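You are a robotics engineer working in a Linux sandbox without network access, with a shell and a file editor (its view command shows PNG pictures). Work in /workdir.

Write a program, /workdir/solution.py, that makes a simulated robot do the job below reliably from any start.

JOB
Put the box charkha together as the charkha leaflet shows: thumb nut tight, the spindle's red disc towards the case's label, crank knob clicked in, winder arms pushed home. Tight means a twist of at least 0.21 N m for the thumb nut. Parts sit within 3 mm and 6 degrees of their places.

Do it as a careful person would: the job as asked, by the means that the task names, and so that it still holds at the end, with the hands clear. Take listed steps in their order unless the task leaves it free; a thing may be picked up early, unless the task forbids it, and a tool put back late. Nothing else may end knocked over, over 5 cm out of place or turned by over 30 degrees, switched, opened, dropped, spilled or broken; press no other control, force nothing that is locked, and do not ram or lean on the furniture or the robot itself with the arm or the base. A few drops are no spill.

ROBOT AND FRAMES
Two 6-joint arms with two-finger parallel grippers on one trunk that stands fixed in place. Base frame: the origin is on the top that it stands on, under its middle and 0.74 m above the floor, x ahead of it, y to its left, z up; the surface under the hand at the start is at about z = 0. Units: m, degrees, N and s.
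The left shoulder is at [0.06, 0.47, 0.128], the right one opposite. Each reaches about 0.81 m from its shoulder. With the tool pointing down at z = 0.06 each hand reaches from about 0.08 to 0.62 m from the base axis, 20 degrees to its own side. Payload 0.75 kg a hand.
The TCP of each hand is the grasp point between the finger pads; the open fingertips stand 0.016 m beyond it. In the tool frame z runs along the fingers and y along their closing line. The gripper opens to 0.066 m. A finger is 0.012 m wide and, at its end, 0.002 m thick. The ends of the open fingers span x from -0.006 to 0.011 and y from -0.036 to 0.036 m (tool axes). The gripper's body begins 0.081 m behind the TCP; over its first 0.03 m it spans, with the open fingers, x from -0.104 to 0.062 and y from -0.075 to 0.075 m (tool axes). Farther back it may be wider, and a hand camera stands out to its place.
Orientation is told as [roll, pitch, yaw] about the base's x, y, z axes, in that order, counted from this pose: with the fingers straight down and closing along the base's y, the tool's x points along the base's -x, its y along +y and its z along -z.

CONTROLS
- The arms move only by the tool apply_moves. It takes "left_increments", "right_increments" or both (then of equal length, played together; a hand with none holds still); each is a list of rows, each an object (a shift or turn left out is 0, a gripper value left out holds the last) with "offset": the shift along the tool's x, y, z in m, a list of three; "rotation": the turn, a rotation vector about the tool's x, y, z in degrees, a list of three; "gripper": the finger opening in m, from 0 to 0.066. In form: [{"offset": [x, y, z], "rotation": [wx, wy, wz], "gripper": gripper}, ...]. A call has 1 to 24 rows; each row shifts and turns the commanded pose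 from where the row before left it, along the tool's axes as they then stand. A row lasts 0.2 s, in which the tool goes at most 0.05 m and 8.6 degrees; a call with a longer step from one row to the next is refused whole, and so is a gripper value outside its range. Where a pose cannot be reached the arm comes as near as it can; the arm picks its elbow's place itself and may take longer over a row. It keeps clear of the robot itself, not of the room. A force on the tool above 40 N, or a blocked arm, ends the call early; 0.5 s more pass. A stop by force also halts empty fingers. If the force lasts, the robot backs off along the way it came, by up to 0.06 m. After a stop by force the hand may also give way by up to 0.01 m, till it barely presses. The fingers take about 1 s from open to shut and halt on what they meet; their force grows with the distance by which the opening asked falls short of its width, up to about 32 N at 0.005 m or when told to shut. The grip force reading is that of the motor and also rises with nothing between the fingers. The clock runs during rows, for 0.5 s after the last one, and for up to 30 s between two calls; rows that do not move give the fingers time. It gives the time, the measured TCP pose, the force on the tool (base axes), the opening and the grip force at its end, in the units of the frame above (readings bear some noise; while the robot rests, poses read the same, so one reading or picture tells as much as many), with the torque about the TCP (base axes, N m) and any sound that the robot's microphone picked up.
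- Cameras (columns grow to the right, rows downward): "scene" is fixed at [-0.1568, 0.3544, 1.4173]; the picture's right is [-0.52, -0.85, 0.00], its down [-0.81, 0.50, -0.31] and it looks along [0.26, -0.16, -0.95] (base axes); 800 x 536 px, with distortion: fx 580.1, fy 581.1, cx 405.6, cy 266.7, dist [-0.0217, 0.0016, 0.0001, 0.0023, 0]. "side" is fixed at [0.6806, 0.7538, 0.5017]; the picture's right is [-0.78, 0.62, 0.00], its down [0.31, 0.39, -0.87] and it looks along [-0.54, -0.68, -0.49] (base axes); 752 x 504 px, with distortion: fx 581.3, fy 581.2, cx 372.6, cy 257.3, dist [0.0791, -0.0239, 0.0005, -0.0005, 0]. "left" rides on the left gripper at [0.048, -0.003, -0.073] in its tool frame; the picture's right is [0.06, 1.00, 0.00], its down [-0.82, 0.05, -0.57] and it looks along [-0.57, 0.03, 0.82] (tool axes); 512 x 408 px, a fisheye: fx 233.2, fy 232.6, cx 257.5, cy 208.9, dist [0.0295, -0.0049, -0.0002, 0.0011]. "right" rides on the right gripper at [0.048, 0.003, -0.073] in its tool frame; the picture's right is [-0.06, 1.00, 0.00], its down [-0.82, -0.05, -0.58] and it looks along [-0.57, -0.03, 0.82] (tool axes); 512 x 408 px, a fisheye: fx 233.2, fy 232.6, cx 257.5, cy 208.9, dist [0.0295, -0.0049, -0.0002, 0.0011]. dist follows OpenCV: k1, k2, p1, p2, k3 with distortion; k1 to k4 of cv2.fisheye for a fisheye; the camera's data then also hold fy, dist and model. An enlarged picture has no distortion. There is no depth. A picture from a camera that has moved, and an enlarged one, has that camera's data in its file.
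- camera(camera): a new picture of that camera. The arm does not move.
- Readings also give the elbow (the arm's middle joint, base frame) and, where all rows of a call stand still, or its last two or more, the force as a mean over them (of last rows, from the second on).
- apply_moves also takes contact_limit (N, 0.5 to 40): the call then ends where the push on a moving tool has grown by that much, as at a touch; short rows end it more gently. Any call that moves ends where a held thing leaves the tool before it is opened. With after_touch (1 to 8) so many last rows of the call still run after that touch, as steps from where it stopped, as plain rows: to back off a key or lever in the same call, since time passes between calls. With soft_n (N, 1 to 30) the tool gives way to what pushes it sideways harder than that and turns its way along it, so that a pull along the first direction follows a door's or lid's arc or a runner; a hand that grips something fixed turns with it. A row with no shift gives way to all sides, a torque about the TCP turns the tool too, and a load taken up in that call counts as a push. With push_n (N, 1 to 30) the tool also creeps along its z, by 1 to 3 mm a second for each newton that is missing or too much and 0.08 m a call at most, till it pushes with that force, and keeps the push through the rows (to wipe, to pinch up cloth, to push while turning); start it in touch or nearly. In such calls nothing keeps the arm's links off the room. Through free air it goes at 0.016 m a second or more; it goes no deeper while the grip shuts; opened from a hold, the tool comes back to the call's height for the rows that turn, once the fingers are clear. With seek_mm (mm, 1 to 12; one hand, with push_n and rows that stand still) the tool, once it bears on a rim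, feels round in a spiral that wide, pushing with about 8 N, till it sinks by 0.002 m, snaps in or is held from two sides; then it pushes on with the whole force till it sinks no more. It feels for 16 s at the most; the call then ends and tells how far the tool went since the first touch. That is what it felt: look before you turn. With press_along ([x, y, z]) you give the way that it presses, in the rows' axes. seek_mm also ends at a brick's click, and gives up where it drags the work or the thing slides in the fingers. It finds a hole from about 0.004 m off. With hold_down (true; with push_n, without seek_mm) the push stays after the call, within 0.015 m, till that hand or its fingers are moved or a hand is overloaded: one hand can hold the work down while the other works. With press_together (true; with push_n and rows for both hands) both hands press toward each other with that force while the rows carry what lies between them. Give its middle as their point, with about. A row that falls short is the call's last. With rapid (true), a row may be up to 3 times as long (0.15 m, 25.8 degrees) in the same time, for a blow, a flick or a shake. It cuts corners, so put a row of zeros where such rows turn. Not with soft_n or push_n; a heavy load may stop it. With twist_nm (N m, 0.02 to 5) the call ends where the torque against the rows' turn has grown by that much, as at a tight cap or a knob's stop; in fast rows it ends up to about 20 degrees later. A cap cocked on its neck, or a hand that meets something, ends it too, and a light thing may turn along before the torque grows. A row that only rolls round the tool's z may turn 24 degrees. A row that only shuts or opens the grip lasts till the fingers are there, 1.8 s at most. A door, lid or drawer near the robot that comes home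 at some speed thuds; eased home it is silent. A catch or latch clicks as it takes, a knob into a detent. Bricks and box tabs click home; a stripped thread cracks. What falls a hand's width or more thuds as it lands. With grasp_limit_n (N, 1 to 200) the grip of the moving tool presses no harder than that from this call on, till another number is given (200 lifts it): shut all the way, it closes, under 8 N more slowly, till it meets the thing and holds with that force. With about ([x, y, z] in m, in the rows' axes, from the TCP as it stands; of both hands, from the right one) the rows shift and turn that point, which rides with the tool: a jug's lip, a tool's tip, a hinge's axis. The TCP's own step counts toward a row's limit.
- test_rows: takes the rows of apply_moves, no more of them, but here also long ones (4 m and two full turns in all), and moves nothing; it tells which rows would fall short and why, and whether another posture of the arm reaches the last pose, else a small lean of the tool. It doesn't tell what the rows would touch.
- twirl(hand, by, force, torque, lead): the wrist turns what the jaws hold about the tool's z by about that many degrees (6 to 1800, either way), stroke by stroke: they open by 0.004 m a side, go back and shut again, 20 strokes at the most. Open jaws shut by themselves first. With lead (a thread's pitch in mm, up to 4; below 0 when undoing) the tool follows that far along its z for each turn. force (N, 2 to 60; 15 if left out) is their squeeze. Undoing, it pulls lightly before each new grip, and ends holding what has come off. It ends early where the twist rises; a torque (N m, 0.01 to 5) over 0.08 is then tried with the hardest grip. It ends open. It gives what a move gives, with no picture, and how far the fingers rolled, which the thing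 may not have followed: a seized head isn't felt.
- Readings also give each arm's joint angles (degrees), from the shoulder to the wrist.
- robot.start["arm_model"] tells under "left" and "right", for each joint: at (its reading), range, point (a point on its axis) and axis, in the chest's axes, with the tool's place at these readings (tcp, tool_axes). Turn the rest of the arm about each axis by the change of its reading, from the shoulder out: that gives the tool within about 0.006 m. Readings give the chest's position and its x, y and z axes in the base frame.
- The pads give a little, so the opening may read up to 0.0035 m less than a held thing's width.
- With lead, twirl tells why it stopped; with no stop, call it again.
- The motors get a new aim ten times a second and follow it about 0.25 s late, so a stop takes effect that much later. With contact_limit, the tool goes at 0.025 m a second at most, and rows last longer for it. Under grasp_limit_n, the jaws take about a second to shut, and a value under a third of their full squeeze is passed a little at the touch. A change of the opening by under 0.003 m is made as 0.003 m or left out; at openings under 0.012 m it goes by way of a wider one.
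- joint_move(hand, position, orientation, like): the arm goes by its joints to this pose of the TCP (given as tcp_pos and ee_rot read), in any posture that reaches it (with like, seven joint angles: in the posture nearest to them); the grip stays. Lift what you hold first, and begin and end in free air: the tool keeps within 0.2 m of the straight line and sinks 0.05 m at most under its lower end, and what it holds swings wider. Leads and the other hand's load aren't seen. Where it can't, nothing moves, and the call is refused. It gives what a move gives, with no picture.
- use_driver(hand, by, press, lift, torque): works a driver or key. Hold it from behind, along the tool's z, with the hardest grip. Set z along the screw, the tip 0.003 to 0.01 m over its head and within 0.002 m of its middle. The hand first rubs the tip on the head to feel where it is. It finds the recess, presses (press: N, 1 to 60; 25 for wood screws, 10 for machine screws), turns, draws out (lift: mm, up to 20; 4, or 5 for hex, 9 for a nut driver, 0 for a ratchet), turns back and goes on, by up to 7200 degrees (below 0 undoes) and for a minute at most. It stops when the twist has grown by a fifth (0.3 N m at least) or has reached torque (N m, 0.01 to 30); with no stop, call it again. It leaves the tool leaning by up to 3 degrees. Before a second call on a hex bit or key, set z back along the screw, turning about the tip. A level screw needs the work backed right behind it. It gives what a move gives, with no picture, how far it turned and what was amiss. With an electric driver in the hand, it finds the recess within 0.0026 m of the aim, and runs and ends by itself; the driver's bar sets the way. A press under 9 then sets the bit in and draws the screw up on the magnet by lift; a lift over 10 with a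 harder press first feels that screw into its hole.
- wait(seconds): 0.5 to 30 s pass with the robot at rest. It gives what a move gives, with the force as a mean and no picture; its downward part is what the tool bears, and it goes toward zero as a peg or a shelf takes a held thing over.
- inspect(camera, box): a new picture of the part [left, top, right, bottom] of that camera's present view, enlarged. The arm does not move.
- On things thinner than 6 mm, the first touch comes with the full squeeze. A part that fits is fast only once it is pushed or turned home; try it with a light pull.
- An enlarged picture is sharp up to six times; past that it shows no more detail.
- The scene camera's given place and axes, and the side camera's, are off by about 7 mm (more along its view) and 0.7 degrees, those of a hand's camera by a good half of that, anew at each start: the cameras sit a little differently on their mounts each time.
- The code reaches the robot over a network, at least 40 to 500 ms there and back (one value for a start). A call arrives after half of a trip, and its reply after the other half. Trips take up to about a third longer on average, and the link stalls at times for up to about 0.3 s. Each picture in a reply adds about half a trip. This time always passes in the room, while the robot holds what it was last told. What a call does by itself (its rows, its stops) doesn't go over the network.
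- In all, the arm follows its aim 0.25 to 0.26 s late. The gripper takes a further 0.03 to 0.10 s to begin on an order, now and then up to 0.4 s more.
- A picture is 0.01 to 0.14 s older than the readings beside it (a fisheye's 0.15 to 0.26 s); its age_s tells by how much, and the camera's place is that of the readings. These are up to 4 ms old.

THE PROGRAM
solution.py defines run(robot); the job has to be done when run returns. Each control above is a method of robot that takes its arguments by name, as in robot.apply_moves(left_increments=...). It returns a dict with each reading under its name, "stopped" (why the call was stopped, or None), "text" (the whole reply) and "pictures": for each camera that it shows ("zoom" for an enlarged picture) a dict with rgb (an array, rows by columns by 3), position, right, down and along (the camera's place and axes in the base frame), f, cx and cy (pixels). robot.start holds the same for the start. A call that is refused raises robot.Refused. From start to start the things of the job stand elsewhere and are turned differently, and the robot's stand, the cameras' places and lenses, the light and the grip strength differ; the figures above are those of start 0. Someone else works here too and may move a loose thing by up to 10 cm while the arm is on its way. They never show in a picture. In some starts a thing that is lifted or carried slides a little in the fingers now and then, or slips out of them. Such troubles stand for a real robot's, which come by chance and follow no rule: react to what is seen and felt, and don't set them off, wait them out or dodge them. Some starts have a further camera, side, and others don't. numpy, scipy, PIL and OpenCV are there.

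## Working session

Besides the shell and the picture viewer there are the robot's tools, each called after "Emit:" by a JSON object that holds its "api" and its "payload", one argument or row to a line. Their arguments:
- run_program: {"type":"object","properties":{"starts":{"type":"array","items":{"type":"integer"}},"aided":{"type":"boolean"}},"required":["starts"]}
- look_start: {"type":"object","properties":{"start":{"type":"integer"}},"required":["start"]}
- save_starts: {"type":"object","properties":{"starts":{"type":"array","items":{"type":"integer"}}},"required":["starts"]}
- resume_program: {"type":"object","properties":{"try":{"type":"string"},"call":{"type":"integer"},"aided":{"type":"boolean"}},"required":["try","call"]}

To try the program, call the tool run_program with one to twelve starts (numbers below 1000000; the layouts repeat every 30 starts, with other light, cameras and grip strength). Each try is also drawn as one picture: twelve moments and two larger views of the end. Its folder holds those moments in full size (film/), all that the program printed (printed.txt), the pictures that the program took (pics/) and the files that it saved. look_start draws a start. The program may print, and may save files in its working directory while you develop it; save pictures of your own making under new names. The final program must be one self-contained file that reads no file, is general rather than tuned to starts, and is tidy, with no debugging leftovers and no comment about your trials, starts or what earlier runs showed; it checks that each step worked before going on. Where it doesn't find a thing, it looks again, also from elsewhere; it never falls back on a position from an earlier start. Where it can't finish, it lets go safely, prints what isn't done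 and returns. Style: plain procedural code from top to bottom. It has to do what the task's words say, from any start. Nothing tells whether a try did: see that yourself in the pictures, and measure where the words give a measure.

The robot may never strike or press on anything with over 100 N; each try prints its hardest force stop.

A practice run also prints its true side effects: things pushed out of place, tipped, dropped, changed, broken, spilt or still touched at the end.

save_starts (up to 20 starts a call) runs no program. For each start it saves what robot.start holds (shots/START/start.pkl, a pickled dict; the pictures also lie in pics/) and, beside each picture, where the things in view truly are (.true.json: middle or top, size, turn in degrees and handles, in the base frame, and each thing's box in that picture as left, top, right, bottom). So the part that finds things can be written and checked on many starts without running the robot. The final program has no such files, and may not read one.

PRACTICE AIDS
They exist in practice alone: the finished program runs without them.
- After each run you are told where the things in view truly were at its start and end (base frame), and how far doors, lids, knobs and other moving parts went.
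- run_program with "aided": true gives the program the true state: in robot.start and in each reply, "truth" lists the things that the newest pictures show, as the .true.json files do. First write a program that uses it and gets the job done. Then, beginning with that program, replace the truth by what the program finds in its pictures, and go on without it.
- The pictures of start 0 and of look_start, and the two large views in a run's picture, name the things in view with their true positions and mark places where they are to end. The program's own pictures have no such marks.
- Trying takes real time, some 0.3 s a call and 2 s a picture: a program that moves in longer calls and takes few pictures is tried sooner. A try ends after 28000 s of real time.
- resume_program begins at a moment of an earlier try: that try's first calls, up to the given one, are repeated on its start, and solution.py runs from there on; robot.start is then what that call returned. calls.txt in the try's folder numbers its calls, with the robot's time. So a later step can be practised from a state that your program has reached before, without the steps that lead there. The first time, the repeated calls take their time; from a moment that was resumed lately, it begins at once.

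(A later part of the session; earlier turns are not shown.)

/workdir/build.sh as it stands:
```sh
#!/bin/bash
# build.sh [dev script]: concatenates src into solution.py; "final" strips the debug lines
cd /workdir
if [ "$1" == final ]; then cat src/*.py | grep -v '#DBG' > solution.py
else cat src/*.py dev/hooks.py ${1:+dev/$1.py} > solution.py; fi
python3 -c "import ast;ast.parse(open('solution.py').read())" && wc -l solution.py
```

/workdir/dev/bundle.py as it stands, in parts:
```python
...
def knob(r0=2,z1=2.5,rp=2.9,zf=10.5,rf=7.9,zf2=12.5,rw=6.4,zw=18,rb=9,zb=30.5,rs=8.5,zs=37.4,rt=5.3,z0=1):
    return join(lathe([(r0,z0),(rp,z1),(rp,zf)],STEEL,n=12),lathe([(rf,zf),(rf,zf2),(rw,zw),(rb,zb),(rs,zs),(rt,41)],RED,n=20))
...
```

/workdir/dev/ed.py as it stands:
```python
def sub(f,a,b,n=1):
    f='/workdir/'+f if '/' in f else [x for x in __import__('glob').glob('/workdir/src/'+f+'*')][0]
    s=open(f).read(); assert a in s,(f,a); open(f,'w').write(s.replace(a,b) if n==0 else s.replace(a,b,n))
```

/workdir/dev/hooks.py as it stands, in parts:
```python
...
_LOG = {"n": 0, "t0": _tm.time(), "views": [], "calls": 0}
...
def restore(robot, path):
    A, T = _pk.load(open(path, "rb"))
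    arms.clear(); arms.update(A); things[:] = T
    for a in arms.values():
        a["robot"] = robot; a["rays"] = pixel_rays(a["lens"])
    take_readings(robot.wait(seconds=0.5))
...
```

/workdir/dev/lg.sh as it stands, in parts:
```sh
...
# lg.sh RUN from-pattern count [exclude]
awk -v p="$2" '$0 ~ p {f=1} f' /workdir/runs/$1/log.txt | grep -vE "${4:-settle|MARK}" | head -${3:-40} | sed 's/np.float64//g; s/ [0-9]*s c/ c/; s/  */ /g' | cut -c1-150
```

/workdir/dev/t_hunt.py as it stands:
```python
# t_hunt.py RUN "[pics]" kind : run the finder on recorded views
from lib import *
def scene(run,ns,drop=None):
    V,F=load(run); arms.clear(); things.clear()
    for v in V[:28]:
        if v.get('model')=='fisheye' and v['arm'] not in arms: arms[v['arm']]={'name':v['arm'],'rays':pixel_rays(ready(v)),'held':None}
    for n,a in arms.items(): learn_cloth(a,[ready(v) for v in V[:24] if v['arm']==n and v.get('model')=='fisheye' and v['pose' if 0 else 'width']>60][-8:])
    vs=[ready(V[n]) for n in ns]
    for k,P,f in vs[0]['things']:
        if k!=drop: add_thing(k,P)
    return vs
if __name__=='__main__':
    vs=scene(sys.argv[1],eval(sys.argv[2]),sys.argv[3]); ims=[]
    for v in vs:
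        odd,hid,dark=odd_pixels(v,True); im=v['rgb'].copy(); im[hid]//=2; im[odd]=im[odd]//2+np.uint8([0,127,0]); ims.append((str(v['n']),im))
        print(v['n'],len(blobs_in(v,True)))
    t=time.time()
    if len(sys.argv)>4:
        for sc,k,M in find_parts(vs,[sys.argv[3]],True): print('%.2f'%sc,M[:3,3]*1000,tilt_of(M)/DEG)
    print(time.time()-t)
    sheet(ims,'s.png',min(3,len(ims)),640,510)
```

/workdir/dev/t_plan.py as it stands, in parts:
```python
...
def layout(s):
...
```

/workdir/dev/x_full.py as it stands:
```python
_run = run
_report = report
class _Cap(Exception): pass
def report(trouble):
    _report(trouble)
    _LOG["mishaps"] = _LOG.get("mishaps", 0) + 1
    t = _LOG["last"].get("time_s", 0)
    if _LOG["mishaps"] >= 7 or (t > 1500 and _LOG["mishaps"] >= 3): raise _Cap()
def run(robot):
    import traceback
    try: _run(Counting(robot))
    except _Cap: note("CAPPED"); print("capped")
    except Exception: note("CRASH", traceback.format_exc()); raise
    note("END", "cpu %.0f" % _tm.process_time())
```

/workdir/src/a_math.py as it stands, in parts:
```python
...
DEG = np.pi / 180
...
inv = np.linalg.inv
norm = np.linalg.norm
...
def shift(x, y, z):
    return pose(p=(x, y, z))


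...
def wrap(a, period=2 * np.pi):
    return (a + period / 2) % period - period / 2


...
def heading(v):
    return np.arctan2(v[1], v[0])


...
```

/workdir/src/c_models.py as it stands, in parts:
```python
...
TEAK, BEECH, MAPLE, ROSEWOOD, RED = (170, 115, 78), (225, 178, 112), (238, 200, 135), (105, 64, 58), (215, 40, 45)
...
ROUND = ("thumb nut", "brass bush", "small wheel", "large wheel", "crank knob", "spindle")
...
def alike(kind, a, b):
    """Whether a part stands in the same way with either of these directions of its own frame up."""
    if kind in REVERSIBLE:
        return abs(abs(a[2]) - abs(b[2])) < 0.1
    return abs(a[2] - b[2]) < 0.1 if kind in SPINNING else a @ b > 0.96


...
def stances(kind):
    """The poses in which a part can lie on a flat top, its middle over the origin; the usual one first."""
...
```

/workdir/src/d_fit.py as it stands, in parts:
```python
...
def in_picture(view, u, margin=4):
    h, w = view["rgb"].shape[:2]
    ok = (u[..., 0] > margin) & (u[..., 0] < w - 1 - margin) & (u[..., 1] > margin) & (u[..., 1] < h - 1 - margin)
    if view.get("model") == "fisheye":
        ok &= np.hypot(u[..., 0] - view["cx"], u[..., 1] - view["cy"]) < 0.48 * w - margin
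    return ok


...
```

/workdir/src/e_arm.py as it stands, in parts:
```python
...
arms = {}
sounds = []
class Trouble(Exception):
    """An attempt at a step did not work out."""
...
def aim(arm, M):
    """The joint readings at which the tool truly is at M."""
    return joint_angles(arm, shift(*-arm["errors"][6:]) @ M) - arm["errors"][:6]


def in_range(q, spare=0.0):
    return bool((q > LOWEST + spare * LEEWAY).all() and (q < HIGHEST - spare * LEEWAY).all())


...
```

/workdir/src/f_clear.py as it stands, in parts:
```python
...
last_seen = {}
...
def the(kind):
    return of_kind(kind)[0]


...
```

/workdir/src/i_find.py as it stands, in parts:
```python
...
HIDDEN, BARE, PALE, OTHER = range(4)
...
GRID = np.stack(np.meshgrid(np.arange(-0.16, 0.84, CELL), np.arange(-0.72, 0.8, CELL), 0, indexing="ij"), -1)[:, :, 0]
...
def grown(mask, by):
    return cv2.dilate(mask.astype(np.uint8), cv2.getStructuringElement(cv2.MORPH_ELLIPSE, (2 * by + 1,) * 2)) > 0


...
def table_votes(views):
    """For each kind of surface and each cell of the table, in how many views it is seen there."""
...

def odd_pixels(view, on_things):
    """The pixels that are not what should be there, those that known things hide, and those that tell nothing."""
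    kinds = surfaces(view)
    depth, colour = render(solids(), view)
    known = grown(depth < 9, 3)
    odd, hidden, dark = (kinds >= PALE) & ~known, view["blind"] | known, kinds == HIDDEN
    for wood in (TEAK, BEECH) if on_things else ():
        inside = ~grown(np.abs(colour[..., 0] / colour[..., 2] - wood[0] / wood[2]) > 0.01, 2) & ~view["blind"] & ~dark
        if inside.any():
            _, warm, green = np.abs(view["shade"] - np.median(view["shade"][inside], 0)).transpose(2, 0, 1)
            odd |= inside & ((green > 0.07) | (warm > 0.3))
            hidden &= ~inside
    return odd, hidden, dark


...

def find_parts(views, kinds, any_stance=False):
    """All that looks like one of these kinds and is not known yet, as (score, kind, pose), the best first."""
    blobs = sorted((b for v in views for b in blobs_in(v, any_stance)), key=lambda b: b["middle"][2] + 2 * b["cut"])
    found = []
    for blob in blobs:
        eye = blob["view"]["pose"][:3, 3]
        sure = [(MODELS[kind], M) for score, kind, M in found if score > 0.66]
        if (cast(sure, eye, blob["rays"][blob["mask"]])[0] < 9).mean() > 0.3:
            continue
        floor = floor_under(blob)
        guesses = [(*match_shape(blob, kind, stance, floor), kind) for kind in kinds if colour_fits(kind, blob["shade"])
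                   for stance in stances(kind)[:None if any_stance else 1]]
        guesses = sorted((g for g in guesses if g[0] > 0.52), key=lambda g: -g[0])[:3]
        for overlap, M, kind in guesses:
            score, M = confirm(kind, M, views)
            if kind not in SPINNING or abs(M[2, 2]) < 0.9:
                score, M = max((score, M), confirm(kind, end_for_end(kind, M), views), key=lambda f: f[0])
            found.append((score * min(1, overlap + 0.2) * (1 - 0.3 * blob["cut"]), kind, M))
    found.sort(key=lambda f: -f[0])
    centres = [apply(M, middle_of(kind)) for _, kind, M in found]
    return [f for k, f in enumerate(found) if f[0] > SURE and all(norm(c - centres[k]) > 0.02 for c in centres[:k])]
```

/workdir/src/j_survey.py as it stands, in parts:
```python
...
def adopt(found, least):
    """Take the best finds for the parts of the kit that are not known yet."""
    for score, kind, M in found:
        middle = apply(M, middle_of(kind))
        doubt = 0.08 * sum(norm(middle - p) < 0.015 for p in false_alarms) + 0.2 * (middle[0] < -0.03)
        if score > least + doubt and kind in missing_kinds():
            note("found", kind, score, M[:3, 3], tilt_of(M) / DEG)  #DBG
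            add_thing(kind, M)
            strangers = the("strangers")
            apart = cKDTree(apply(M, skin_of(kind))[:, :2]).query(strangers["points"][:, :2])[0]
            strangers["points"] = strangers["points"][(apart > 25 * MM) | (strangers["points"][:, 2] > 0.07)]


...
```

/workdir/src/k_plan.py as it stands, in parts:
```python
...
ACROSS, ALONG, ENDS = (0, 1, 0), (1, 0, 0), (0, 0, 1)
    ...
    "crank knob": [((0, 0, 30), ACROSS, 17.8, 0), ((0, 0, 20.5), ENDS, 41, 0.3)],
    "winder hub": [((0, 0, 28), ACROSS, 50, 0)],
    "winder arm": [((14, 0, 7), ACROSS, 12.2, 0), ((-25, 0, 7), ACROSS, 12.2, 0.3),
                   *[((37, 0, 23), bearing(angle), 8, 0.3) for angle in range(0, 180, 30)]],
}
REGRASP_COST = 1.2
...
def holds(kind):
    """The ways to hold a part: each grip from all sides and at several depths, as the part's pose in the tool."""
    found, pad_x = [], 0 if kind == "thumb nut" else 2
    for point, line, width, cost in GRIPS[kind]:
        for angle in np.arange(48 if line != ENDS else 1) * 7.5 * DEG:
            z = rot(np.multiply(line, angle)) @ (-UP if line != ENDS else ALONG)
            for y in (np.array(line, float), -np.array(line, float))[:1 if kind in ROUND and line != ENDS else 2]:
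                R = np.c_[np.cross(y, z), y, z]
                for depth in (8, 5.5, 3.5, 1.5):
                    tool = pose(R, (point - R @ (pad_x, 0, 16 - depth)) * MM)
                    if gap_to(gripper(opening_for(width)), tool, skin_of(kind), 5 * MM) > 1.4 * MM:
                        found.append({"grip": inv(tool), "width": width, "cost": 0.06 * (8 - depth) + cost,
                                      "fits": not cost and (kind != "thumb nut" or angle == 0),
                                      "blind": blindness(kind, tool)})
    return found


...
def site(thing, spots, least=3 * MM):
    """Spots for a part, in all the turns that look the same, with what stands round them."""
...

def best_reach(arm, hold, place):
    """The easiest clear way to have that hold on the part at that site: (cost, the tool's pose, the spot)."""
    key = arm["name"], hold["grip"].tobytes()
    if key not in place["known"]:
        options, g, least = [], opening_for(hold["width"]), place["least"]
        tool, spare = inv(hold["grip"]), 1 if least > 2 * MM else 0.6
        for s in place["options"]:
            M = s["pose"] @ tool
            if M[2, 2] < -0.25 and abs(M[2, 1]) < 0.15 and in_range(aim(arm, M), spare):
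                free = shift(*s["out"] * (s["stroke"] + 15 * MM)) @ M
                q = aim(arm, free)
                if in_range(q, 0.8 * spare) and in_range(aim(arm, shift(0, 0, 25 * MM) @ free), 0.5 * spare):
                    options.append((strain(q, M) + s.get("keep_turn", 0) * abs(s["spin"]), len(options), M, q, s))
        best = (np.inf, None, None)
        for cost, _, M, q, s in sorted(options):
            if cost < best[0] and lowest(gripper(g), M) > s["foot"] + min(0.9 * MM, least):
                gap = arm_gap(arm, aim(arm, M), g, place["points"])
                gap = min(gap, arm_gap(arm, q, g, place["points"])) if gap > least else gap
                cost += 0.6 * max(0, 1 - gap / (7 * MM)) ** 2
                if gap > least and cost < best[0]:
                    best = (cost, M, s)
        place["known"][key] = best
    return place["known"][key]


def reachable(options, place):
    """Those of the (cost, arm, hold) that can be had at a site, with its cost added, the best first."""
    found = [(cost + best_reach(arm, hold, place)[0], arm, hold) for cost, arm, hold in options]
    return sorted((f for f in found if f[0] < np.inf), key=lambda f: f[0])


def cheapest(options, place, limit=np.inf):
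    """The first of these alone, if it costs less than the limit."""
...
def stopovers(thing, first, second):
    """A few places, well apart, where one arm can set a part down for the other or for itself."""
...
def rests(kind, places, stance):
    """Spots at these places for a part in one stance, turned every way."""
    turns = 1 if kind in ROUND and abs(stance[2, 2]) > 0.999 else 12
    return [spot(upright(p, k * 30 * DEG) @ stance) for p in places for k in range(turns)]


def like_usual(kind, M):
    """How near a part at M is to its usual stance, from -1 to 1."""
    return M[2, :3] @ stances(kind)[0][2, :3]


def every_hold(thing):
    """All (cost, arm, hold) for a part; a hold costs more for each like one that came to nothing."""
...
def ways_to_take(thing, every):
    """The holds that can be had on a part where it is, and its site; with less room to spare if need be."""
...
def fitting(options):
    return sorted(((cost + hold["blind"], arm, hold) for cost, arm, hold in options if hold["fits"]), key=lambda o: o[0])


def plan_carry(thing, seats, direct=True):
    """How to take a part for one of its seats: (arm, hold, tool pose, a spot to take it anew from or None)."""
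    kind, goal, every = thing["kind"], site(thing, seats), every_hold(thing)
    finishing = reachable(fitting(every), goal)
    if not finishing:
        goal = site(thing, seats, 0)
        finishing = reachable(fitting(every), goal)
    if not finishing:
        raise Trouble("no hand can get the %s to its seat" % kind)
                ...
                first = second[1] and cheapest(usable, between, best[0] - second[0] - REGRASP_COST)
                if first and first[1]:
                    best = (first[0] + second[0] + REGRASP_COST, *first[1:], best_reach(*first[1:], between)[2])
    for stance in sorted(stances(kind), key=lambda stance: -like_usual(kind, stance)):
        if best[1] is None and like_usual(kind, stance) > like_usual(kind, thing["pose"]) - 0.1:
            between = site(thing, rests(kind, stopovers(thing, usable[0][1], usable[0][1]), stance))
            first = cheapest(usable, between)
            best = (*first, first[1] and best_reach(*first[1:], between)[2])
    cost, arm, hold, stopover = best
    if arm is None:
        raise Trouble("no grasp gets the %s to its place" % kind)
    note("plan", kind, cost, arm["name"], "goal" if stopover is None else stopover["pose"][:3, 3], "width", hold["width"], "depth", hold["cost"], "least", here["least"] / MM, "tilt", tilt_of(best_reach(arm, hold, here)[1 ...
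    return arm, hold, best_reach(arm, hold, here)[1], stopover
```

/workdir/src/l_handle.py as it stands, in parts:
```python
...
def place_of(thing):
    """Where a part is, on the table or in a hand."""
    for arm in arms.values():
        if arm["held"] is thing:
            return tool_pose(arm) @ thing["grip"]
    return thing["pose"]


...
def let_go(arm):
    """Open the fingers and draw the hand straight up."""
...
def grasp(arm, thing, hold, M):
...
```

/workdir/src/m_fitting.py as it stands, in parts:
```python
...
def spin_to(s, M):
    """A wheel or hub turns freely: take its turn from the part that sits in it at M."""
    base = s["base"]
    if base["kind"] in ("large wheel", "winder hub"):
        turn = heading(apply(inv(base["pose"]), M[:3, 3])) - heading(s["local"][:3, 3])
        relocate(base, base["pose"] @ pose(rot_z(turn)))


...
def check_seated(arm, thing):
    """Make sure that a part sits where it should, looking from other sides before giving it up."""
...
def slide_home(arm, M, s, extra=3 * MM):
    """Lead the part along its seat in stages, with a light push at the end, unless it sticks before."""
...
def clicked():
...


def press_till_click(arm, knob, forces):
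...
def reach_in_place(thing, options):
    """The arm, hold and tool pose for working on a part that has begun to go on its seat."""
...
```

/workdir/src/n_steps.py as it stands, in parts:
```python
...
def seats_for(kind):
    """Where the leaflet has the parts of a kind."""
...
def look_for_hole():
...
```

```bash
cd /workdir/dev; cp -r ../src src_c8; cat > e1.py <<'EOF'
from ed import sub
s=open('/workdir/src/k_plan.py').read()
a=s.index('def plan_carry'); b=s.index('    cost, arm, hold, stopover = best')
s=s[:a]+'''def by_way_of(thing, stance, firsts, seconds, best):
    """A spot where one of the first holds can leave a part for one of the second, if that beats the best plan."""
    floor = firsts[0][0] + seconds[0][0] + REGRASP_COST if seconds else np.inf
    pairs = [(a, b) for a in arms.values() for b in arms.values()
             if any(f[1] is a for f in firsts) and any(s[1] is b for s in seconds)]
    places = [(rank, tuple(p)) for pair in pairs if best[0] > floor for rank, p in enumerate(stopovers(thing, *pair))]
    for rank, p in sorted(places):
        for rest_spot in rests(thing["kind"], [p], stance):
            if best[0] > floor + 0.3 * rank:
                between = site(thing, [rest_spot])
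                second = cheapest(seconds, between, best[0] - firsts[0][0] - REGRASP_COST)
                first = second[1] and cheapest(firsts, between, best[0] - second[0] - REGRASP_COST)
                if first and first[1]:
                    best = (first[0] + second[0] + REGRASP_COST, *first[1:], best_reach(*first[1:], between)[2])
    return best


def plan_turn(thing, usable, here):
    """A way to bring a part nearer to its usual stance, at once or from a better place; else just to a free place."""
    kind, now, best = thing["kind"], thing["pose"], (np.inf, None, None, None)
    places = sorted({tuple(p) for arm in arms.values() if any(u[1] is arm for u in usable)
                     for p in stopovers(thing, arm, arm)})
    steep = [o for o in every_hold(thing) if any(from_above(s["pose"] @ inv(o[2]["grip"])) for s in here["options"])]
    for stance in sorted(stances(kind), key=lambda stance: -like_usual(kind, stance)):
        if best[1] is None and like_usual(kind, stance) > like_usual(kind, now) - 0.1:
            there = site(thing, rests(kind, places, stance))
            first = cheapest(usable, there)
            best = (*first, first[1] and best_reach(*first[1:], there)[2])
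            for lying in stances(kind):
                if best[1] is None and alike(kind, lying[2, :3], now[2, :3]):
                    best = by_way_of(thing, lying, usable, reachable(steep, there), best)
    return best


def plan_carry(thing, seats, direct=True):
    """How to take a part for one of its seats: (arm, hold, tool pose, a spot to take it anew from or None)."""
    kind, goal, every = thing["kind"], site(thing, seats), every_hold(thing)
    finishing = reachable(fitting(every), goal)
    if not finishing:
        goal = site(thing, seats, 0)
        finishing = reachable(fitting(every), goal)
    if not finishing:
        raise Trouble("no hand can get the %s to its seat" % kind)
    usable, here = ways_to_take(thing, every)
    best = (*cheapest(fitting(usable) if direct else [], goal), None)
    best = by_way_of(thing, stances(kind)[0], usable, finishing, best)
    if best[1] is None:
        best = plan_turn(thing, usable, here)
'''+s[b:]
open('/workdir/src/k_plan.py','w').write(s)
sub('k_','''def best_reach(arm, hold, place):''','''def from_above(M):
    """Whether the tool points downwards, with its closing line level."""
    return M[2, 2] < -0.25 and abs(M[2, 1]) < 0.15


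def best_reach(arm, hold, place):''')
sub('k_','if M[2, 2] < -0.25 and abs(M[2, 1]) < 0.15 and in_range(aim(arm, M), spare):','if from_above(M) and in_range(aim(arm, M), spare):')
sub('k_','''        for angle in np.arange(48 if line != ENDS else 1) * 7.5 * DEG:''','''        for angle in np.arange(1 if kind in ROUND and line == ENDS else 48) * 7.5 * DEG:''')
sub('k_','''    "winder hub": [((0, 0, 28), ACROSS, 50, 0)],
    "winder arm": [((14, 0, 7), ACROSS, 12.2, 0), ((-25, 0, 7), ACROSS, 12.2, 0.3),
''','''    "winder hub": [((0, 0, 28), ACROSS, 50, 0), ((0, 0, 21), ENDS, 42, 0.5)],
    "winder arm": [((14, 0, 7), ACROSS, 12.2, 0), ((-25, 0, 7), ACROSS, 12.2, 0.3), ((0, 0, 6), ENDS, 12.2, 0.3),
''')
EOF
python3 e1.py; export OMP_NUM_THREADS=1 OPENBLAS_NUM_THREADS=1; (timeout 500 python3 t_drop.py "[5,8,11,24,28,0,7,9,16]+list(range(30,48))" 0 "arm" > /tmp/d1.txt 2>&1 &); timeout 500 python3 t_drop.py "[130,134,100,116]+list(range(139,170))" 50 "holder,nut,spindle,bush,wheel,knob,hub" > /tmp/d2.txt 2>&1; cat /tmp/d1.txt /tmp/d2.txt | grep -v "st0.* [lr][0-9.]*/[0-9]* [0-9]*s" | cut -c1-120
```

```text
5 L20 arm st2 [11. 11.  1.] l6.0/15!0>l4.4/37>l0.2/0 16s
8 L21 arm st2 [11. 28.  1.] l4.9/7>l4.3/37>l0.2/0 20s
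11 L4 arm st2 [ 9. -2.  1.] r6.2/22!0>r4.4/37>r0.2/0 13s
24 L11 arm st2 [24. 31.  1.] l4.8/0>l4.3/37>l0.2/0 18s
28 L19 arm st2 [31. 15.  2.] FAIL no hand can ta 3s
0 L25 arm st1 [42. 43.  1.] l4.8/0>l4.4/37>l0.2/0 17s
7 L28 arm st2 [32.  2.  2.] l5.1/0!0>l4.3/37>l0.2/0 27s
9 L12 arm st2 [17. 30.  1.] l4.9/0>l4.3/37>l0.2/0 20s
16 L16 arm st2 [12. 30.  1.] l4.8/0>l4.3/37>l0.2/0 12s
30 L3 arm st2 [ 6. 19.  1.] l6.2/29>l4.4/37>l0.2/0 12s
31 L16 arm st1 [15. 32.  1.] l4.9/7>l4.4/37>l0.2/0 13s
32 L26 arm st2 [42. 34.  1.] l4.8/0>l4.3/37>l0.2/0 11s
33 L26 arm st1 [40. 17.  1.] l4.8/0>l4.4/37>l0.2/0 16s
35 L3 arm st2 [20. 40.  1.] l5.0/7>l4.4/37>l0.2/0 12s
36 L11 arm st1 [40. 31.  1.] l4.7/29>l0.2/0 10s
37 L4 arm st1 [ 9. 33.  1.] l6.3/22!-4>l4.4/37>l0.2/0 15s
39 L29 arm st1 [45. 15.  1.] l4.8/0>l4.4/37>l0.2/0 16s
40 L16 arm st2 [ 6. 24.  1.] l5.1/14>l4.4/37>l0.2/0 12s
41 L19 arm st2 [37. 33.  1.] l4.3/37>l0.2/0 8s
42 L2 arm st1 [32. 34.  1.] l4.4/37>l0.2/0 6s
43 L15 arm st1 [46. 29.  1.] l4.8/0>l4.4/37>l0.2/0 14s
44 L20 arm st2 [19. 35.  1.] l4.9/0>l4.4/37>l0.2/0 13s
45 L27 arm st2 [26. 34.  1.] l4.8/0>l4.3/37>l0.2/0 12s
47 L2 arm st1 [16. 30.  1.] l4.8/0>l4.3/37>l0.2/0 14s
130 L21 bush st1 [34.  8.  3.] r5.5/29>r3.0/52 29s
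134 L23 hub st2 [-3. 24.  3.] FAIL no hand can ta 3s
100 L23 knob st1 [41.  7.  4.] l4.0/0>l6.5/52>l2.4/41 35s
116 L7 nut st2 [31.  8.  2.] l2.2/16>l1.7/21>l0.1/0 21s
139 L13 bush st1 [45. -3.  1.] r4.1/0>r3.0/52 29s
142 L0 holder st2 [43. 24.  3.] l4.2/8>l4.3/45>l0.4/0 49s
143 L27 bush st1 [29. -5.  3.] r4.6/37>r0.4/0 17s
149 L9 holder st4 [46. 23.  4.] l4.0/1>l4.4/46>l0.4/0 23s
150 L15 holder st2 [46. 15.  3.] r5.0/52>l0.5/0 11s
151 L21 bush st1 [32. 12.  3.] l4.6/15>l2.9/52 20s
152 L20 nut st1 [14.  0.  2.] l5.2/15>l2.7/37>l3.7/0>l3.7/52>l0.1/0 16s
153 L20 hub st3 [46. 42.  1.] l1.2/33 2s
154 L9 wheel st1 [ 36. -24.   4.] r2.5/44 3s
155 L3 spindle st0 [42.  2.  1.] l1.1/4!0 1s
156 L29 nut st0 [ 44. -37.   0.] r1.5/0>l0.2/0 5s
158 L12 hub st3 [47. 48.  1.] l1.2/33 2s
159 L26 knob st1 [ 30. -20.   4.] r6.5/52>r2.4/33 12s
161 L29 bush st1 [ 41. -20.   1.] r4.0/0>r2.9/52 21s
162 L15 holder st4 [40. 19.  4.] l4.5/39>l0.4/0 9s
163 L13 knob st0 [25. -1.  2.] r5.8/18!-4>r2.4/33 16s
164 L16 holder st1 [39. 21.  3.] l0.0/2>l0.0/2>l0.0/2>l0.0/2>l0.0/2>LOOP 21s
165 L17 bush st1 [ 41. -13.   1.] r5.9/22!0>r2.9/52 21s
167 L23 holder st4 [26. 15.  5.] l4.4/54>l0.4/0 10s
168 L11 spindle st0 [47.  3.  1.] l1.0/11!0 1s
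169 L27 bush st1 [ 42. -15.   1.] r3.9/0>r2.9/52 26s
```

```bash
cd /workdir/dev; python3 t_hunt.py 028_start89 "[29,30,31]" "spindle holder" go 2>&1 | tail; python3 t_hunt.py 028_start89 "[29,30,31,32,33,34]" "spindle holder" go 2>&1 | tail -3
```

```text
29 0
30 1
31 0
0.12150096893310547
33 2
34 1
0.21898651123046875
```

View /workdir/dev/s.png

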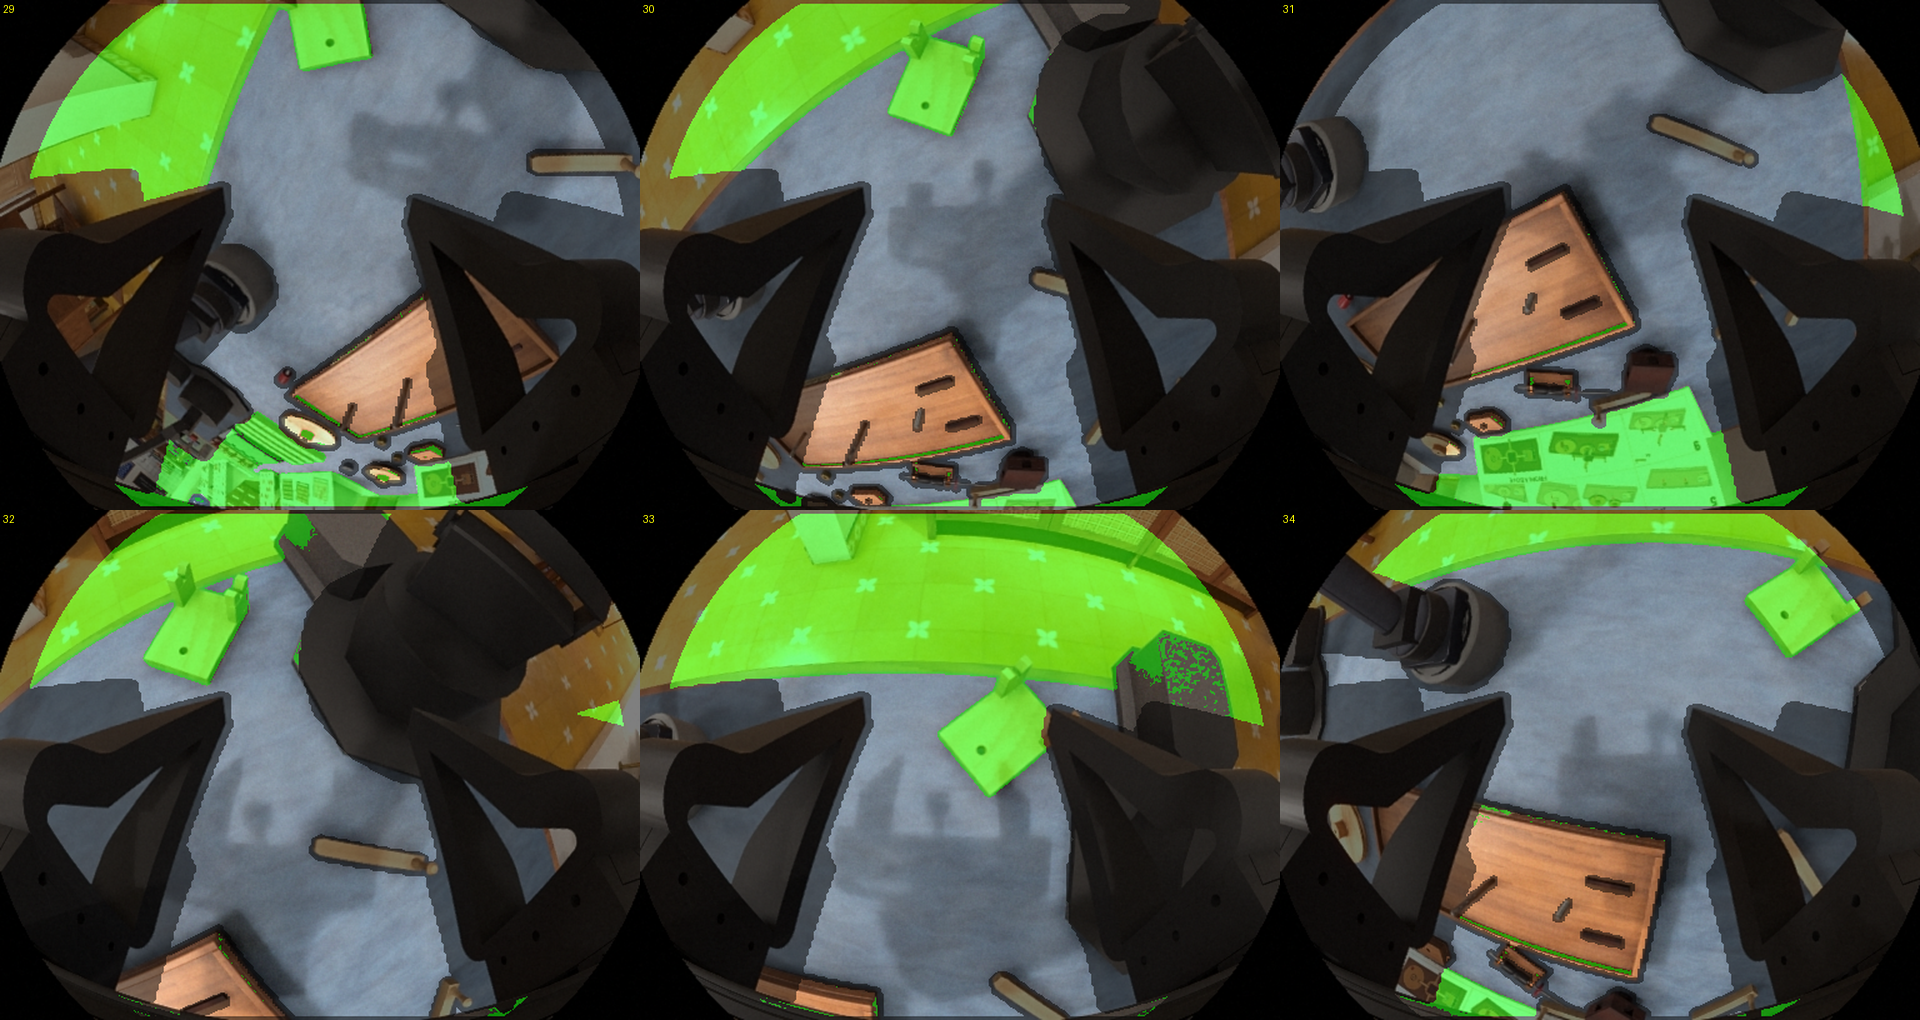

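```bash
cd /workdir/dev; cat > t_edge.py <<'EOF'
from t_hunt import *
for s in (82,83,89,90,93,64,65,66,67,68,69,70):
    vs=scene('028_start%d'%s,[n for n in range(28) if n not in (0,1,2,3,12,13,14,15)])
    votes=table_votes(vs).sum(2); share=votes[BARE]/(votes[1:].sum(0)+1)
    print(s,'%.3f'%GRID[np.argmax(share>.5),0,0],np.round(share[:36:2],1))
EOF
python3 t_edge.py 2>&1 | cut -c1-150
```

```text
82 -0.080 [0.  0.  0.  0.  0.  0.  0.  0.  0.  0.  0.6 0.7 0.8 0.8 0.8 0.8 0.8 0.8]
83 -0.076 [0.  0.  0.  0.  0.  0.  0.  0.1 0.2 0.3 0.5 0.5 0.5 0.8 0.9 0.8 0.8 0.8]
89 -0.092 [0.  0.  0.  0.  0.  0.  0.  0.  0.3 0.6 0.8 0.8 0.8 0.8 0.8 0.8 0.8 0.8]
90 -0.060 [0.  0.  0.  0.  0.  0.1 0.1 0.1 0.2 0.3 0.4 0.4 0.5 0.7 0.8 0.8 0.8 0.8]
93 -0.076 [0.  0.  0.  0.  0.  0.  0.  0.  0.1 0.3 0.5 0.5 0.5 0.8 0.8 0.9 0.9 0.9]
64 -0.112 [0.  0.  0.  0.  0.  0.3 0.6 0.8 0.8 0.8 0.8 0.8 0.9 0.8 0.8 0.8 0.9 0.9]
65 -0.028 [0.  0.  0.  0.  0.  0.  0.  0.  0.  0.  0.  0.2 0.4 0.4 0.5 0.5 0.5 0.7]
66 -0.024 [0.  0.  0.  0.  0.  0.  0.  0.  0.  0.  0.  0.  0.  0.  0.1 0.1 0.3 0.5]
67 -0.088 [0.  0.  0.  0.4 0.3 0.3 0.3 0.3 0.4 0.5 0.6 0.7 0.7 0.8 0.9 0.9 0.9 0.9]
68 -0.108 [0.  0.  0.2 0.3 0.3 0.3 0.3 0.8 0.8 0.8 0.8 0.8 0.9 0.9 0.9 0.9 0.9 0.9]
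69 -0.008 [0.  0.  0.  0.  0.  0.  0.  0.  0.  0.  0.  0.  0.  0.  0.1 0.2 0.4 0.5]
70 -0.112 [0.  0.  0.  0.  0.  0.1 0.5 0.7 0.8 0.8 0.8 0.8 0.9 0.9 0.9 0.9 0.9 0.9]
```

```bash
cd /workdir/dev; grep -n "^SURE\|SURE =" ../src/*.py; grep -n -A6 "^def in_picture" ../src/d_fit.py; cat > e1.py <<'EOF'
from ed import sub
sub('i_','''def odd_pixels(view, on_things):''','''def backdrop(view, odd):
    """The broad odd patches that run out of the picture: the floor past the table's edge, or a leaflet."""
    rim = ~in_picture(view, np.indices(odd.shape)[::-1].transpose(1, 2, 0), 6)
    _, labels, boxes, _ = cv2.connectedComponentsWithStats(np.uint8(grown(~grown(~odd, 10), 10)))
    return grown(np.isin(labels, [k for k in np.unique(labels[rim]) if k and boxes[k, 4] > 6000]), 2) & odd


def odd_pixels(view, on_things):''')
sub('i_','''    for wood in (TEAK, BEECH) if on_things else ():
''','''    if not on_things:
        return odd, hidden, dark
    dark |= backdrop(view, odd)
    odd &= ~dark
    for wood in (TEAK, BEECH):
''')
sub('i_','on_things','anywhere',0)
sub('i_','any_stance=False','anywhere=False'); sub('i_','any_stance','anywhere',0)
sub('j_','any_stance','anywhere',0)
sub('j_','''        doubt = 0.08 * sum(norm(middle - p) < 0.015 for p in false_alarms) + 0.2 * (middle[0] < -0.03)
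''','''        doubt = 0.08 * sum(norm(middle - p) < 0.015 for p in false_alarms)
        doubt += 0.12 * (norm((middle - last_seen[kind])[:2]) > 0.25) if kind in last_seen else 0.2 * (middle[0] < -0.03)
''')
EOF
python3 e1.py; python3 t_hunt.py 028_start89 "[29,30]" "spindle holder" go 2>&1 | tail -3; python3 t_hunt.py 028_start89 "[32,33,34]" "spindle holder" go 2>&1 | tail -3
cat > t_x.py <<'EOF'
from t_plan import *
C=layout(29); t=the('spindle holder'); t['pose']=shift(-.041,.045,0)@t['pose']
try: print(plan_carry(t,seats_for('spindle holder'))[2])
except Trouble as e: print(e)
EOF
python3 t_x.py
```

```text
../src/d_fit.py:3:SURE = 0.5  # the share of a model's outline that has to lie on edges for a fit to be believed
28:def in_picture(view, u, margin=4):
29-    h, w = view["rgb"].shape[:2]
30-    ok = (u[..., 0] > margin) & (u[..., 0] < w - 1 - margin) & (u[..., 1] > margin) & (u[..., 1] < h - 1 - margin)
31-    if view.get("model") == "fisheye":
32-        ok &= np.hypot(u[..., 0] - view["cx"], u[..., 1] - view["cy"]) < 0.48 * w - margin
33-    return ok
34-
30 2
0.79 [-43.58 310.61  -0.06] 0.016220066902996925
0.6111540794372559
34 1
0.81 [-43.95 310.3   -0.09] 0.01348573092612271
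1.3889660835266113
no hand can take the spindle holder
```

```bash
cd /workdir/dev; cat > e1.py <<'EOF'
from ed import sub
sub('m_','''def swing_true(arm, s, period):
    """Turn a wheel or hub, by the part in the hand, to where the leaflet shows it."""
    base = s["base"]
    for _ in range(12):
        spin_to(s, place_of(arm["held"]))
        error = wrap(heading((inv(seats_for(base["kind"])[0]["pose"]) @ base["pose"])[:, 0]), period)
''','''def turned_by(base):
    """How far a wheel or hub is turned from where the leaflet shows it."""
    angle = heading((inv(seats_for(base["kind"])[0]["pose"]) @ base["pose"])[:, 0])
    return wrap(angle, np.pi / 2 if base["kind"] == "winder hub" else 2 * np.pi)


def swing_true(arm, s):
    """Turn a wheel or hub back by the part in the hand."""
    base = s["base"]
    for _ in range(12):
        spin_to(s, place_of(arm["held"]))
        error = turned_by(base)
''')
sub('m_','swing_true(arm, s, np.pi / 2)','swing_true(arm, s)')
sub('m_','swing_true(arm, s, 2 * np.pi)','swing_true(arm, s)')
sub('m_','def press_till_click(arm, knob, forces):','def press_till_click(arm, forces):')
sub('m_','''    knob["fast"] = clicked()
''','')
sub('m_','''    sounds.clear()
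    slide_home(arm, M, s)
    press_till_click(arm, arm["held"], (11, 15, 18))''','''    slide_home(arm, M, s)
    press_till_click(arm, (11, 15, 18))''')
sub('m_','''    sounds.clear()
    press_till_click(arm, knob, (16, 22, 28))''','''    press_till_click(arm, (16, 22, 28))''')
sub('m_','''            thing["fitted"] = thing["fast"]
''','''            thing["fitted"] = clicked() or thing["tries"] >= 2 if kind == "crank knob" else thing["fast"]
''')
sub('m_','''fast=thing["kind"] not in ("thumb nut", "crank knob"))''','''fast=thing["kind"] != "thumb nut")''')
sub('n_','''        if kind in ("large wheel", "crank knob"):
            look_for_hole()
''','''        if kind == "large wheel" or kind == "crank knob" and "seat" not in the(kind):
            look_for_hole()
''')
sub('n_','''        thing["snug"] = False
''','''        thing["snug"] = False
        if kind == "crank knob":
            sounds.clear()
''')
sub('n_','''def all_still_sit():
''','''def turn_back(thing):
    """Take a fitted part once more if the wheel or hub that it sits in has drifted round."""
    if abs(turned_by(thing["seat"]["base"])) > 3.5 * DEG:
        arm, hold, M = reach_in_place(thing, holds(thing["kind"]))
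        grasp(arm, thing, hold, M)
        try:
            swing_true(arm, thing["seat"])
        finally:
            let_go(arm)
        check_seated(arm, thing)


def all_still_sit():
''')
sub('n_','''                    check_seated(arms[view["arm"]], thing)
            except''','''                    check_seated(arms[view["arm"]], thing)
                if kind != "spindle":
                    turn_back(thing)
            except''')
sub('n_','''    print("Not done''','''    left += ["crank knob clicked in"] * (not clicked())
    print("Not done''')
EOF
python3 e1.py; ls x_*.py; cat x_res*.py 2>/dev/null | head -30; ls ../runs/028_start83/ck* ../runs/028_start93/ck* ../runs/028_start64/ck* | awk -F/ '{printf "%s:%s ",$3,$4}' | sed 's/028_start//g; s/ck_//g; s/.pkl//g'
```

```text
x_a.py
x_b.py
x_c.py
x_dims.py
x_full.py
x_probe.py
x_survey.py
64:123 64:175 64:202 64:212 64:232 64:243 64:264 64:274 64:296 64:305 64:333 64:402 64:421 64:454 64:487 64:546 64:566 64:586 64:606 64:61 64:626 64:646 64:666 64:73 64:92 83:1022 83:1124 83:119 83:1226 83:151 83:216 83:229 83:238 83:260 83:275 83:294 83:304 83:324 83:333 83:369 83:384 83:405 83:439 83:537 83:547 83:581 83:590 83:61 83:663 83:673 83:72 83:73 83:755 83:786 83:812 83:82 83:824 83:825 83:925 83:96 93:122 93:172 93:189 93:198 93:230 93:241 93:260 93:277 93:294 93:300 93:311 93:333 93:381 93:404 93:438 93:478 93:490 93:491 93:506 93:524 93:550 93:557 93:561 93:565 93:585 93:61 93:72 93:91 
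```

```bash
cd /workdir; cat > dev/res.sh <<'EOF'
#!/bin/bash
# res.sh RUN CALL : build a dev program that resumes from a checkpoint
cd /workdir
cat dev/x_full.py > dev/x_tmp.py
cat >> dev/x_tmp.py <<EOT
def set_up_arms(robot):
    _LOG["calls"] = $2
    restore(robot, "/workdir/runs/$1/ck_$2.pkl")
    $3
def survey(): pass
EOT
./build.sh x_tmp
EOF
chmod +x dev/res.sh; dev/res.sh 028_start93 550 'sounds.append("snap")'; python3 dev/undefined.py
```

```text
2536 solution.py
unused set()
```

Emit:
{"api": "resume_program", "payload": {
  "try": "028_start93",
  "call": 550
}}

```text
start 93: the program ran to its end; ended at 1176 s after 319 calls; force stops 0; side effects: none; picture: runs/029_start93/film.png
truly, at the start (base frame, m): brass bush middle [0.102, 0.082, 0.006], turned -164.0 degrees; brass bush middle [0.36, -0.263, 0.006], turned 119.0 degrees; large wheel middle [0.166, -0.304, 0.016], turned -20.0 degrees; small wheel middle [0.512, -0.282, 0.02], turned 145.0 degrees; spindle holder middle [0.416, 0.274, 0.023], turned 1.0 degrees; spindle middle [0.4, 0.051, 0.021], turned 160.0 degrees; winder hub middle [0.295, 0.343, 0.021], turned 171.0 degrees; winder arm middle [0.063, 0.204, 0.02], turned -41.0 degrees; winder arm middle [0.175, 0.371, 0.02], turned -144.0 degrees; winder arm middle [0.406, 0.181, 0.02], turned 145.0 degrees; winder arm middle [0.093, 0.309, 0.02], turned 81.0 degrees; crank knob middle [0.465, 0.012, 0.009], turned -12.0 degrees; thumb nut middle [0.364, -0.167, 0.009], turned -107.0 degrees; knob block middle [0.44, -0.095, 0.01], turned -90.0 degrees; spindle rest middle [0.394, 0.032, 0.013], turned -110.0 degrees; charkha case middle [0.25, 0.03, 0.043], turned -90.0 degrees
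truly, at the end (base frame, m): brass bush middle [0.251, 0.052, 0.023], turned -37.0 degrees; brass bush middle [0.25, -0.076, 0.023], turned 147.0 degrees; large wheel middle [0.251, -0.075, 0.045], turned -141.0 degrees; small wheel middle [0.251, 0.052, 0.049], turned 70.0 degrees; spindle holder middle [0.251, 0.159, 0.04], turned -90.0 degrees; spindle middle [0.232, 0.186, 0.052], turned -91.0 degrees; winder hub middle [0.251, 0.052, 0.09], turned 88.0 degrees; winder arm middle [0.303, 0.049, 0.111], turned -3.0 degrees; winder arm middle [0.199, 0.053, 0.111], turned 178.0 degrees; winder arm middle [0.249, 0.0, 0.111], turned -92.0 degrees; winder arm middle [0.252, 0.104, 0.111], turned 90.0 degrees; crank knob middle [0.213, -0.105, 0.052], turned 37.0 degrees; thumb nut middle [0.251, 0.138, 0.037], turned -65.0 degrees; dobby lag middle [0.285, -0.422, 0.009], turned 0.0 degrees; dobby lag middle [0.285, -0.478, 0.009], turned 0.0 degrees; dobby lag middle [0.285, -0.534, 0.009], turned 0.0 degrees
The charkha is put together.
```

```bash
cd /workdir; grep "plan\|found\|set down\|look w\|TROUBLE" runs/029_start93/log.txt | head -24 | sed 's/ [0-9]*s c/ c/; s/  */ /g' | cut -c1-140; dev/res.sh 028_start64 454
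```

```text
[p2 c558] found winder arm 0.87 [0.12 0.2 0.01] 89.99
[p2 c558] plan winder arm 5.76 left [0.36 0.33 0.01] width 12.20 depth 0.57 least 0.00 tilt 15.00
[p3 c561] look winder arm [1.8 0.93 0.51 0.43 1.78 0.94] [ 0.11 -0.14 -2.33] [ 0.01 -0.24 -0.12]
[p5 c573] set down [ 1.24 0.68 -0.1 ]
[p6 c577] look winder arm [1.73 0.92 0.42 0.41 1.71 0.93] [ 0.28 0.14 -0.77] [ 0.11 -0.08 0.04]
[p6 c577] plan winder arm 4.35 left [0.47 0.32 0. ] width 8 depth 0.57 least 3.00 tilt 37.38
[p7 c580] look winder arm [1.71 0.88 0.48 0.47 1.68 0.88] [-0.26 0.49 0.01] [ 0.36 0.13 -0.01]
[p9 c592] set down [ 0.26 -0.67 0.23]
[p10 c596] look winder arm [1.92 0.97 0.96 0.69 1.91 0.99] [ 0.29 -0.11 0.48] [-0. -0.21 -0.31]
[p10 c596] plan winder arm 0.16 left goal width 12.20 depth 0.15 least 3.00 tilt 0.21
[p11 c599] look winder arm [1.85 0.95 0.9 0.67 1.82 0.95] [ 0.54 -0.32 0.21] [ 0.23 -0.35 0.07]
[p24 c630] plan winder arm 2.33 left [0.4 0.29 0. ] width 8 depth 0.30 least 3.00 tilt 22.50
[p25 c633] look winder arm [1.8 0.94 1.21 0.84 1.75 0.93] [-1.79 3.02 -2.02] [-0.26 -0.5 2.53]
[p27 c645] set down [ 1.38 -0.42 0.35]
[p28 c649] look winder arm [1.73 0.9 1.34 0.85 1.7 0.91] [ 0.48 0.18 -0.06] [ 0.51 -0.36 0.19]
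[p28 c649] plan winder arm 0.21 left goal width 12.20 depth 0.15 least 3.00 tilt 0.62
[p29 c653] look winder arm [1.82 0.94 0.76 0.68 1.8 0.95] [-0.96 0.01 -0.04] [-0.17 -0.06 -0.43]
[p42 c683] plan winder arm 0.44 left goal width 12.20 depth 0.15 least 3.00 tilt 0.00
[p43 c686] look winder arm [1.9 0.97 0.88 0.65 1.87 0.96] [ 0.56 -0.02 -0.09] [ 0.05 -0.43 -0.18]
[p56 c773] plan winder arm 2.38 left [0.41 0.3 0. ] width 8 depth 0.30 least 3.00 tilt 7.50
[p57 c777] look winder arm [1.87 0.97 1.34 0.84 1.84 0.97] [ 0.77 0.27 -1.83] [-0.05 -0.11 -0.22]
[p59 c789] set down [ 0.39 -0.07 -0.07]
[p60 c793] look winder arm [1.92 0.98 1.22 0.82 1.87 0.98] [0.29 0.17 0.24] [ 0.13 -0.4 0.32]
[p60 c793] plan winder arm 0.58 left goal width 12.20 depth 0.15 least 3.00 tilt 14.59
2536 solution.py
```

Emit:
{"api": "resume_program", "payload": {
  "try": "028_start64",
  "call": 454
}}

```text
start 64: the program ran to its end; ended at 1290 s after 626 calls; force stops 0; side effects: none; picture: runs/030_start64/film.png
truly, at the start (base frame, m): brass bush middle [0.368, -0.251, 0.006], turned 103.0 degrees; brass bush middle [0.43, -0.131, 0.006], turned -152.0 degrees; large wheel middle [0.121, -0.291, 0.016], turned -63.0 degrees; small wheel middle [0.454, -0.298, 0.02], turned -169.0 degrees; spindle holder middle [0.244, 0.295, 0.023], turned 21.0 degrees; spindle middle [0.395, 0.072, 0.021], turned 158.0 degrees; winder hub middle [0.499, 0.294, 0.021], turned 37.0 degrees; winder arm middle [0.112, -0.016, 0.02], turned 97.0 degrees; winder arm middle [0.237, 0.383, 0.02], turned -30.0 degrees; winder arm middle [0.072, 0.321, 0.02], turned -39.0 degrees; winder arm middle [0.355, 0.365, 0.02], turned -14.0 degrees; crank knob middle [0.406, -0.044,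 0.009], turned 93.0 degrees; thumb nut middle [0.366, -0.183, 0.009], turned -168.0 degrees; spindle rest middle [0.388, 0.054, 0.013], turned -112.0 degrees; charkha case middle [0.25, 0.03, 0.043], turned -90.0 degrees; knob block middle [0.436, -0.069, 0.01], turned -94.0 degrees
truly, at the end (base frame, m): brass bush middle [0.253, 0.052, 0.023], turned 157.0 degrees; brass bush middle [0.251, -0.075, 0.023], turned -150.0 degrees; large wheel middle [0.251, -0.075, 0.045], turned -142.0 degrees; small wheel middle [0.253, 0.052, 0.049], turned 23.0 degrees; spindle holder middle [0.254, 0.159, 0.04], turned -91.0 degrees; spindle middle [0.235, 0.185, 0.052], turned -90.0 degrees; winder hub middle [0.253, 0.052, 0.09], turned -180.0 degrees; winder arm middle [0.253, 0.104, 0.111], turned 89.0 degrees; winder arm middle [0.305, 0.051, 0.111], turned -2.0 degrees; winder arm middle [0.201, 0.052, 0.111], turned -180.0 degrees; winder arm middle [0.253, -0.001, 0.111], turned -90.0 degrees; crank knob middle [0.214, -0.105, 0.052], turned -42.0 degrees; thumb nut middle [0.254, 0.138, 0.037], turned -160.0 degrees; dobby lag middle [0.285, -0.478, 0.009], turned 0.0 degrees; dobby lag middle [0.285, -0.422, 0.009], turned 0.0 degrees; dobby lag middle [0.285, -0.534, 0.009], turned 0.0 degrees
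The charkha is put together.
```

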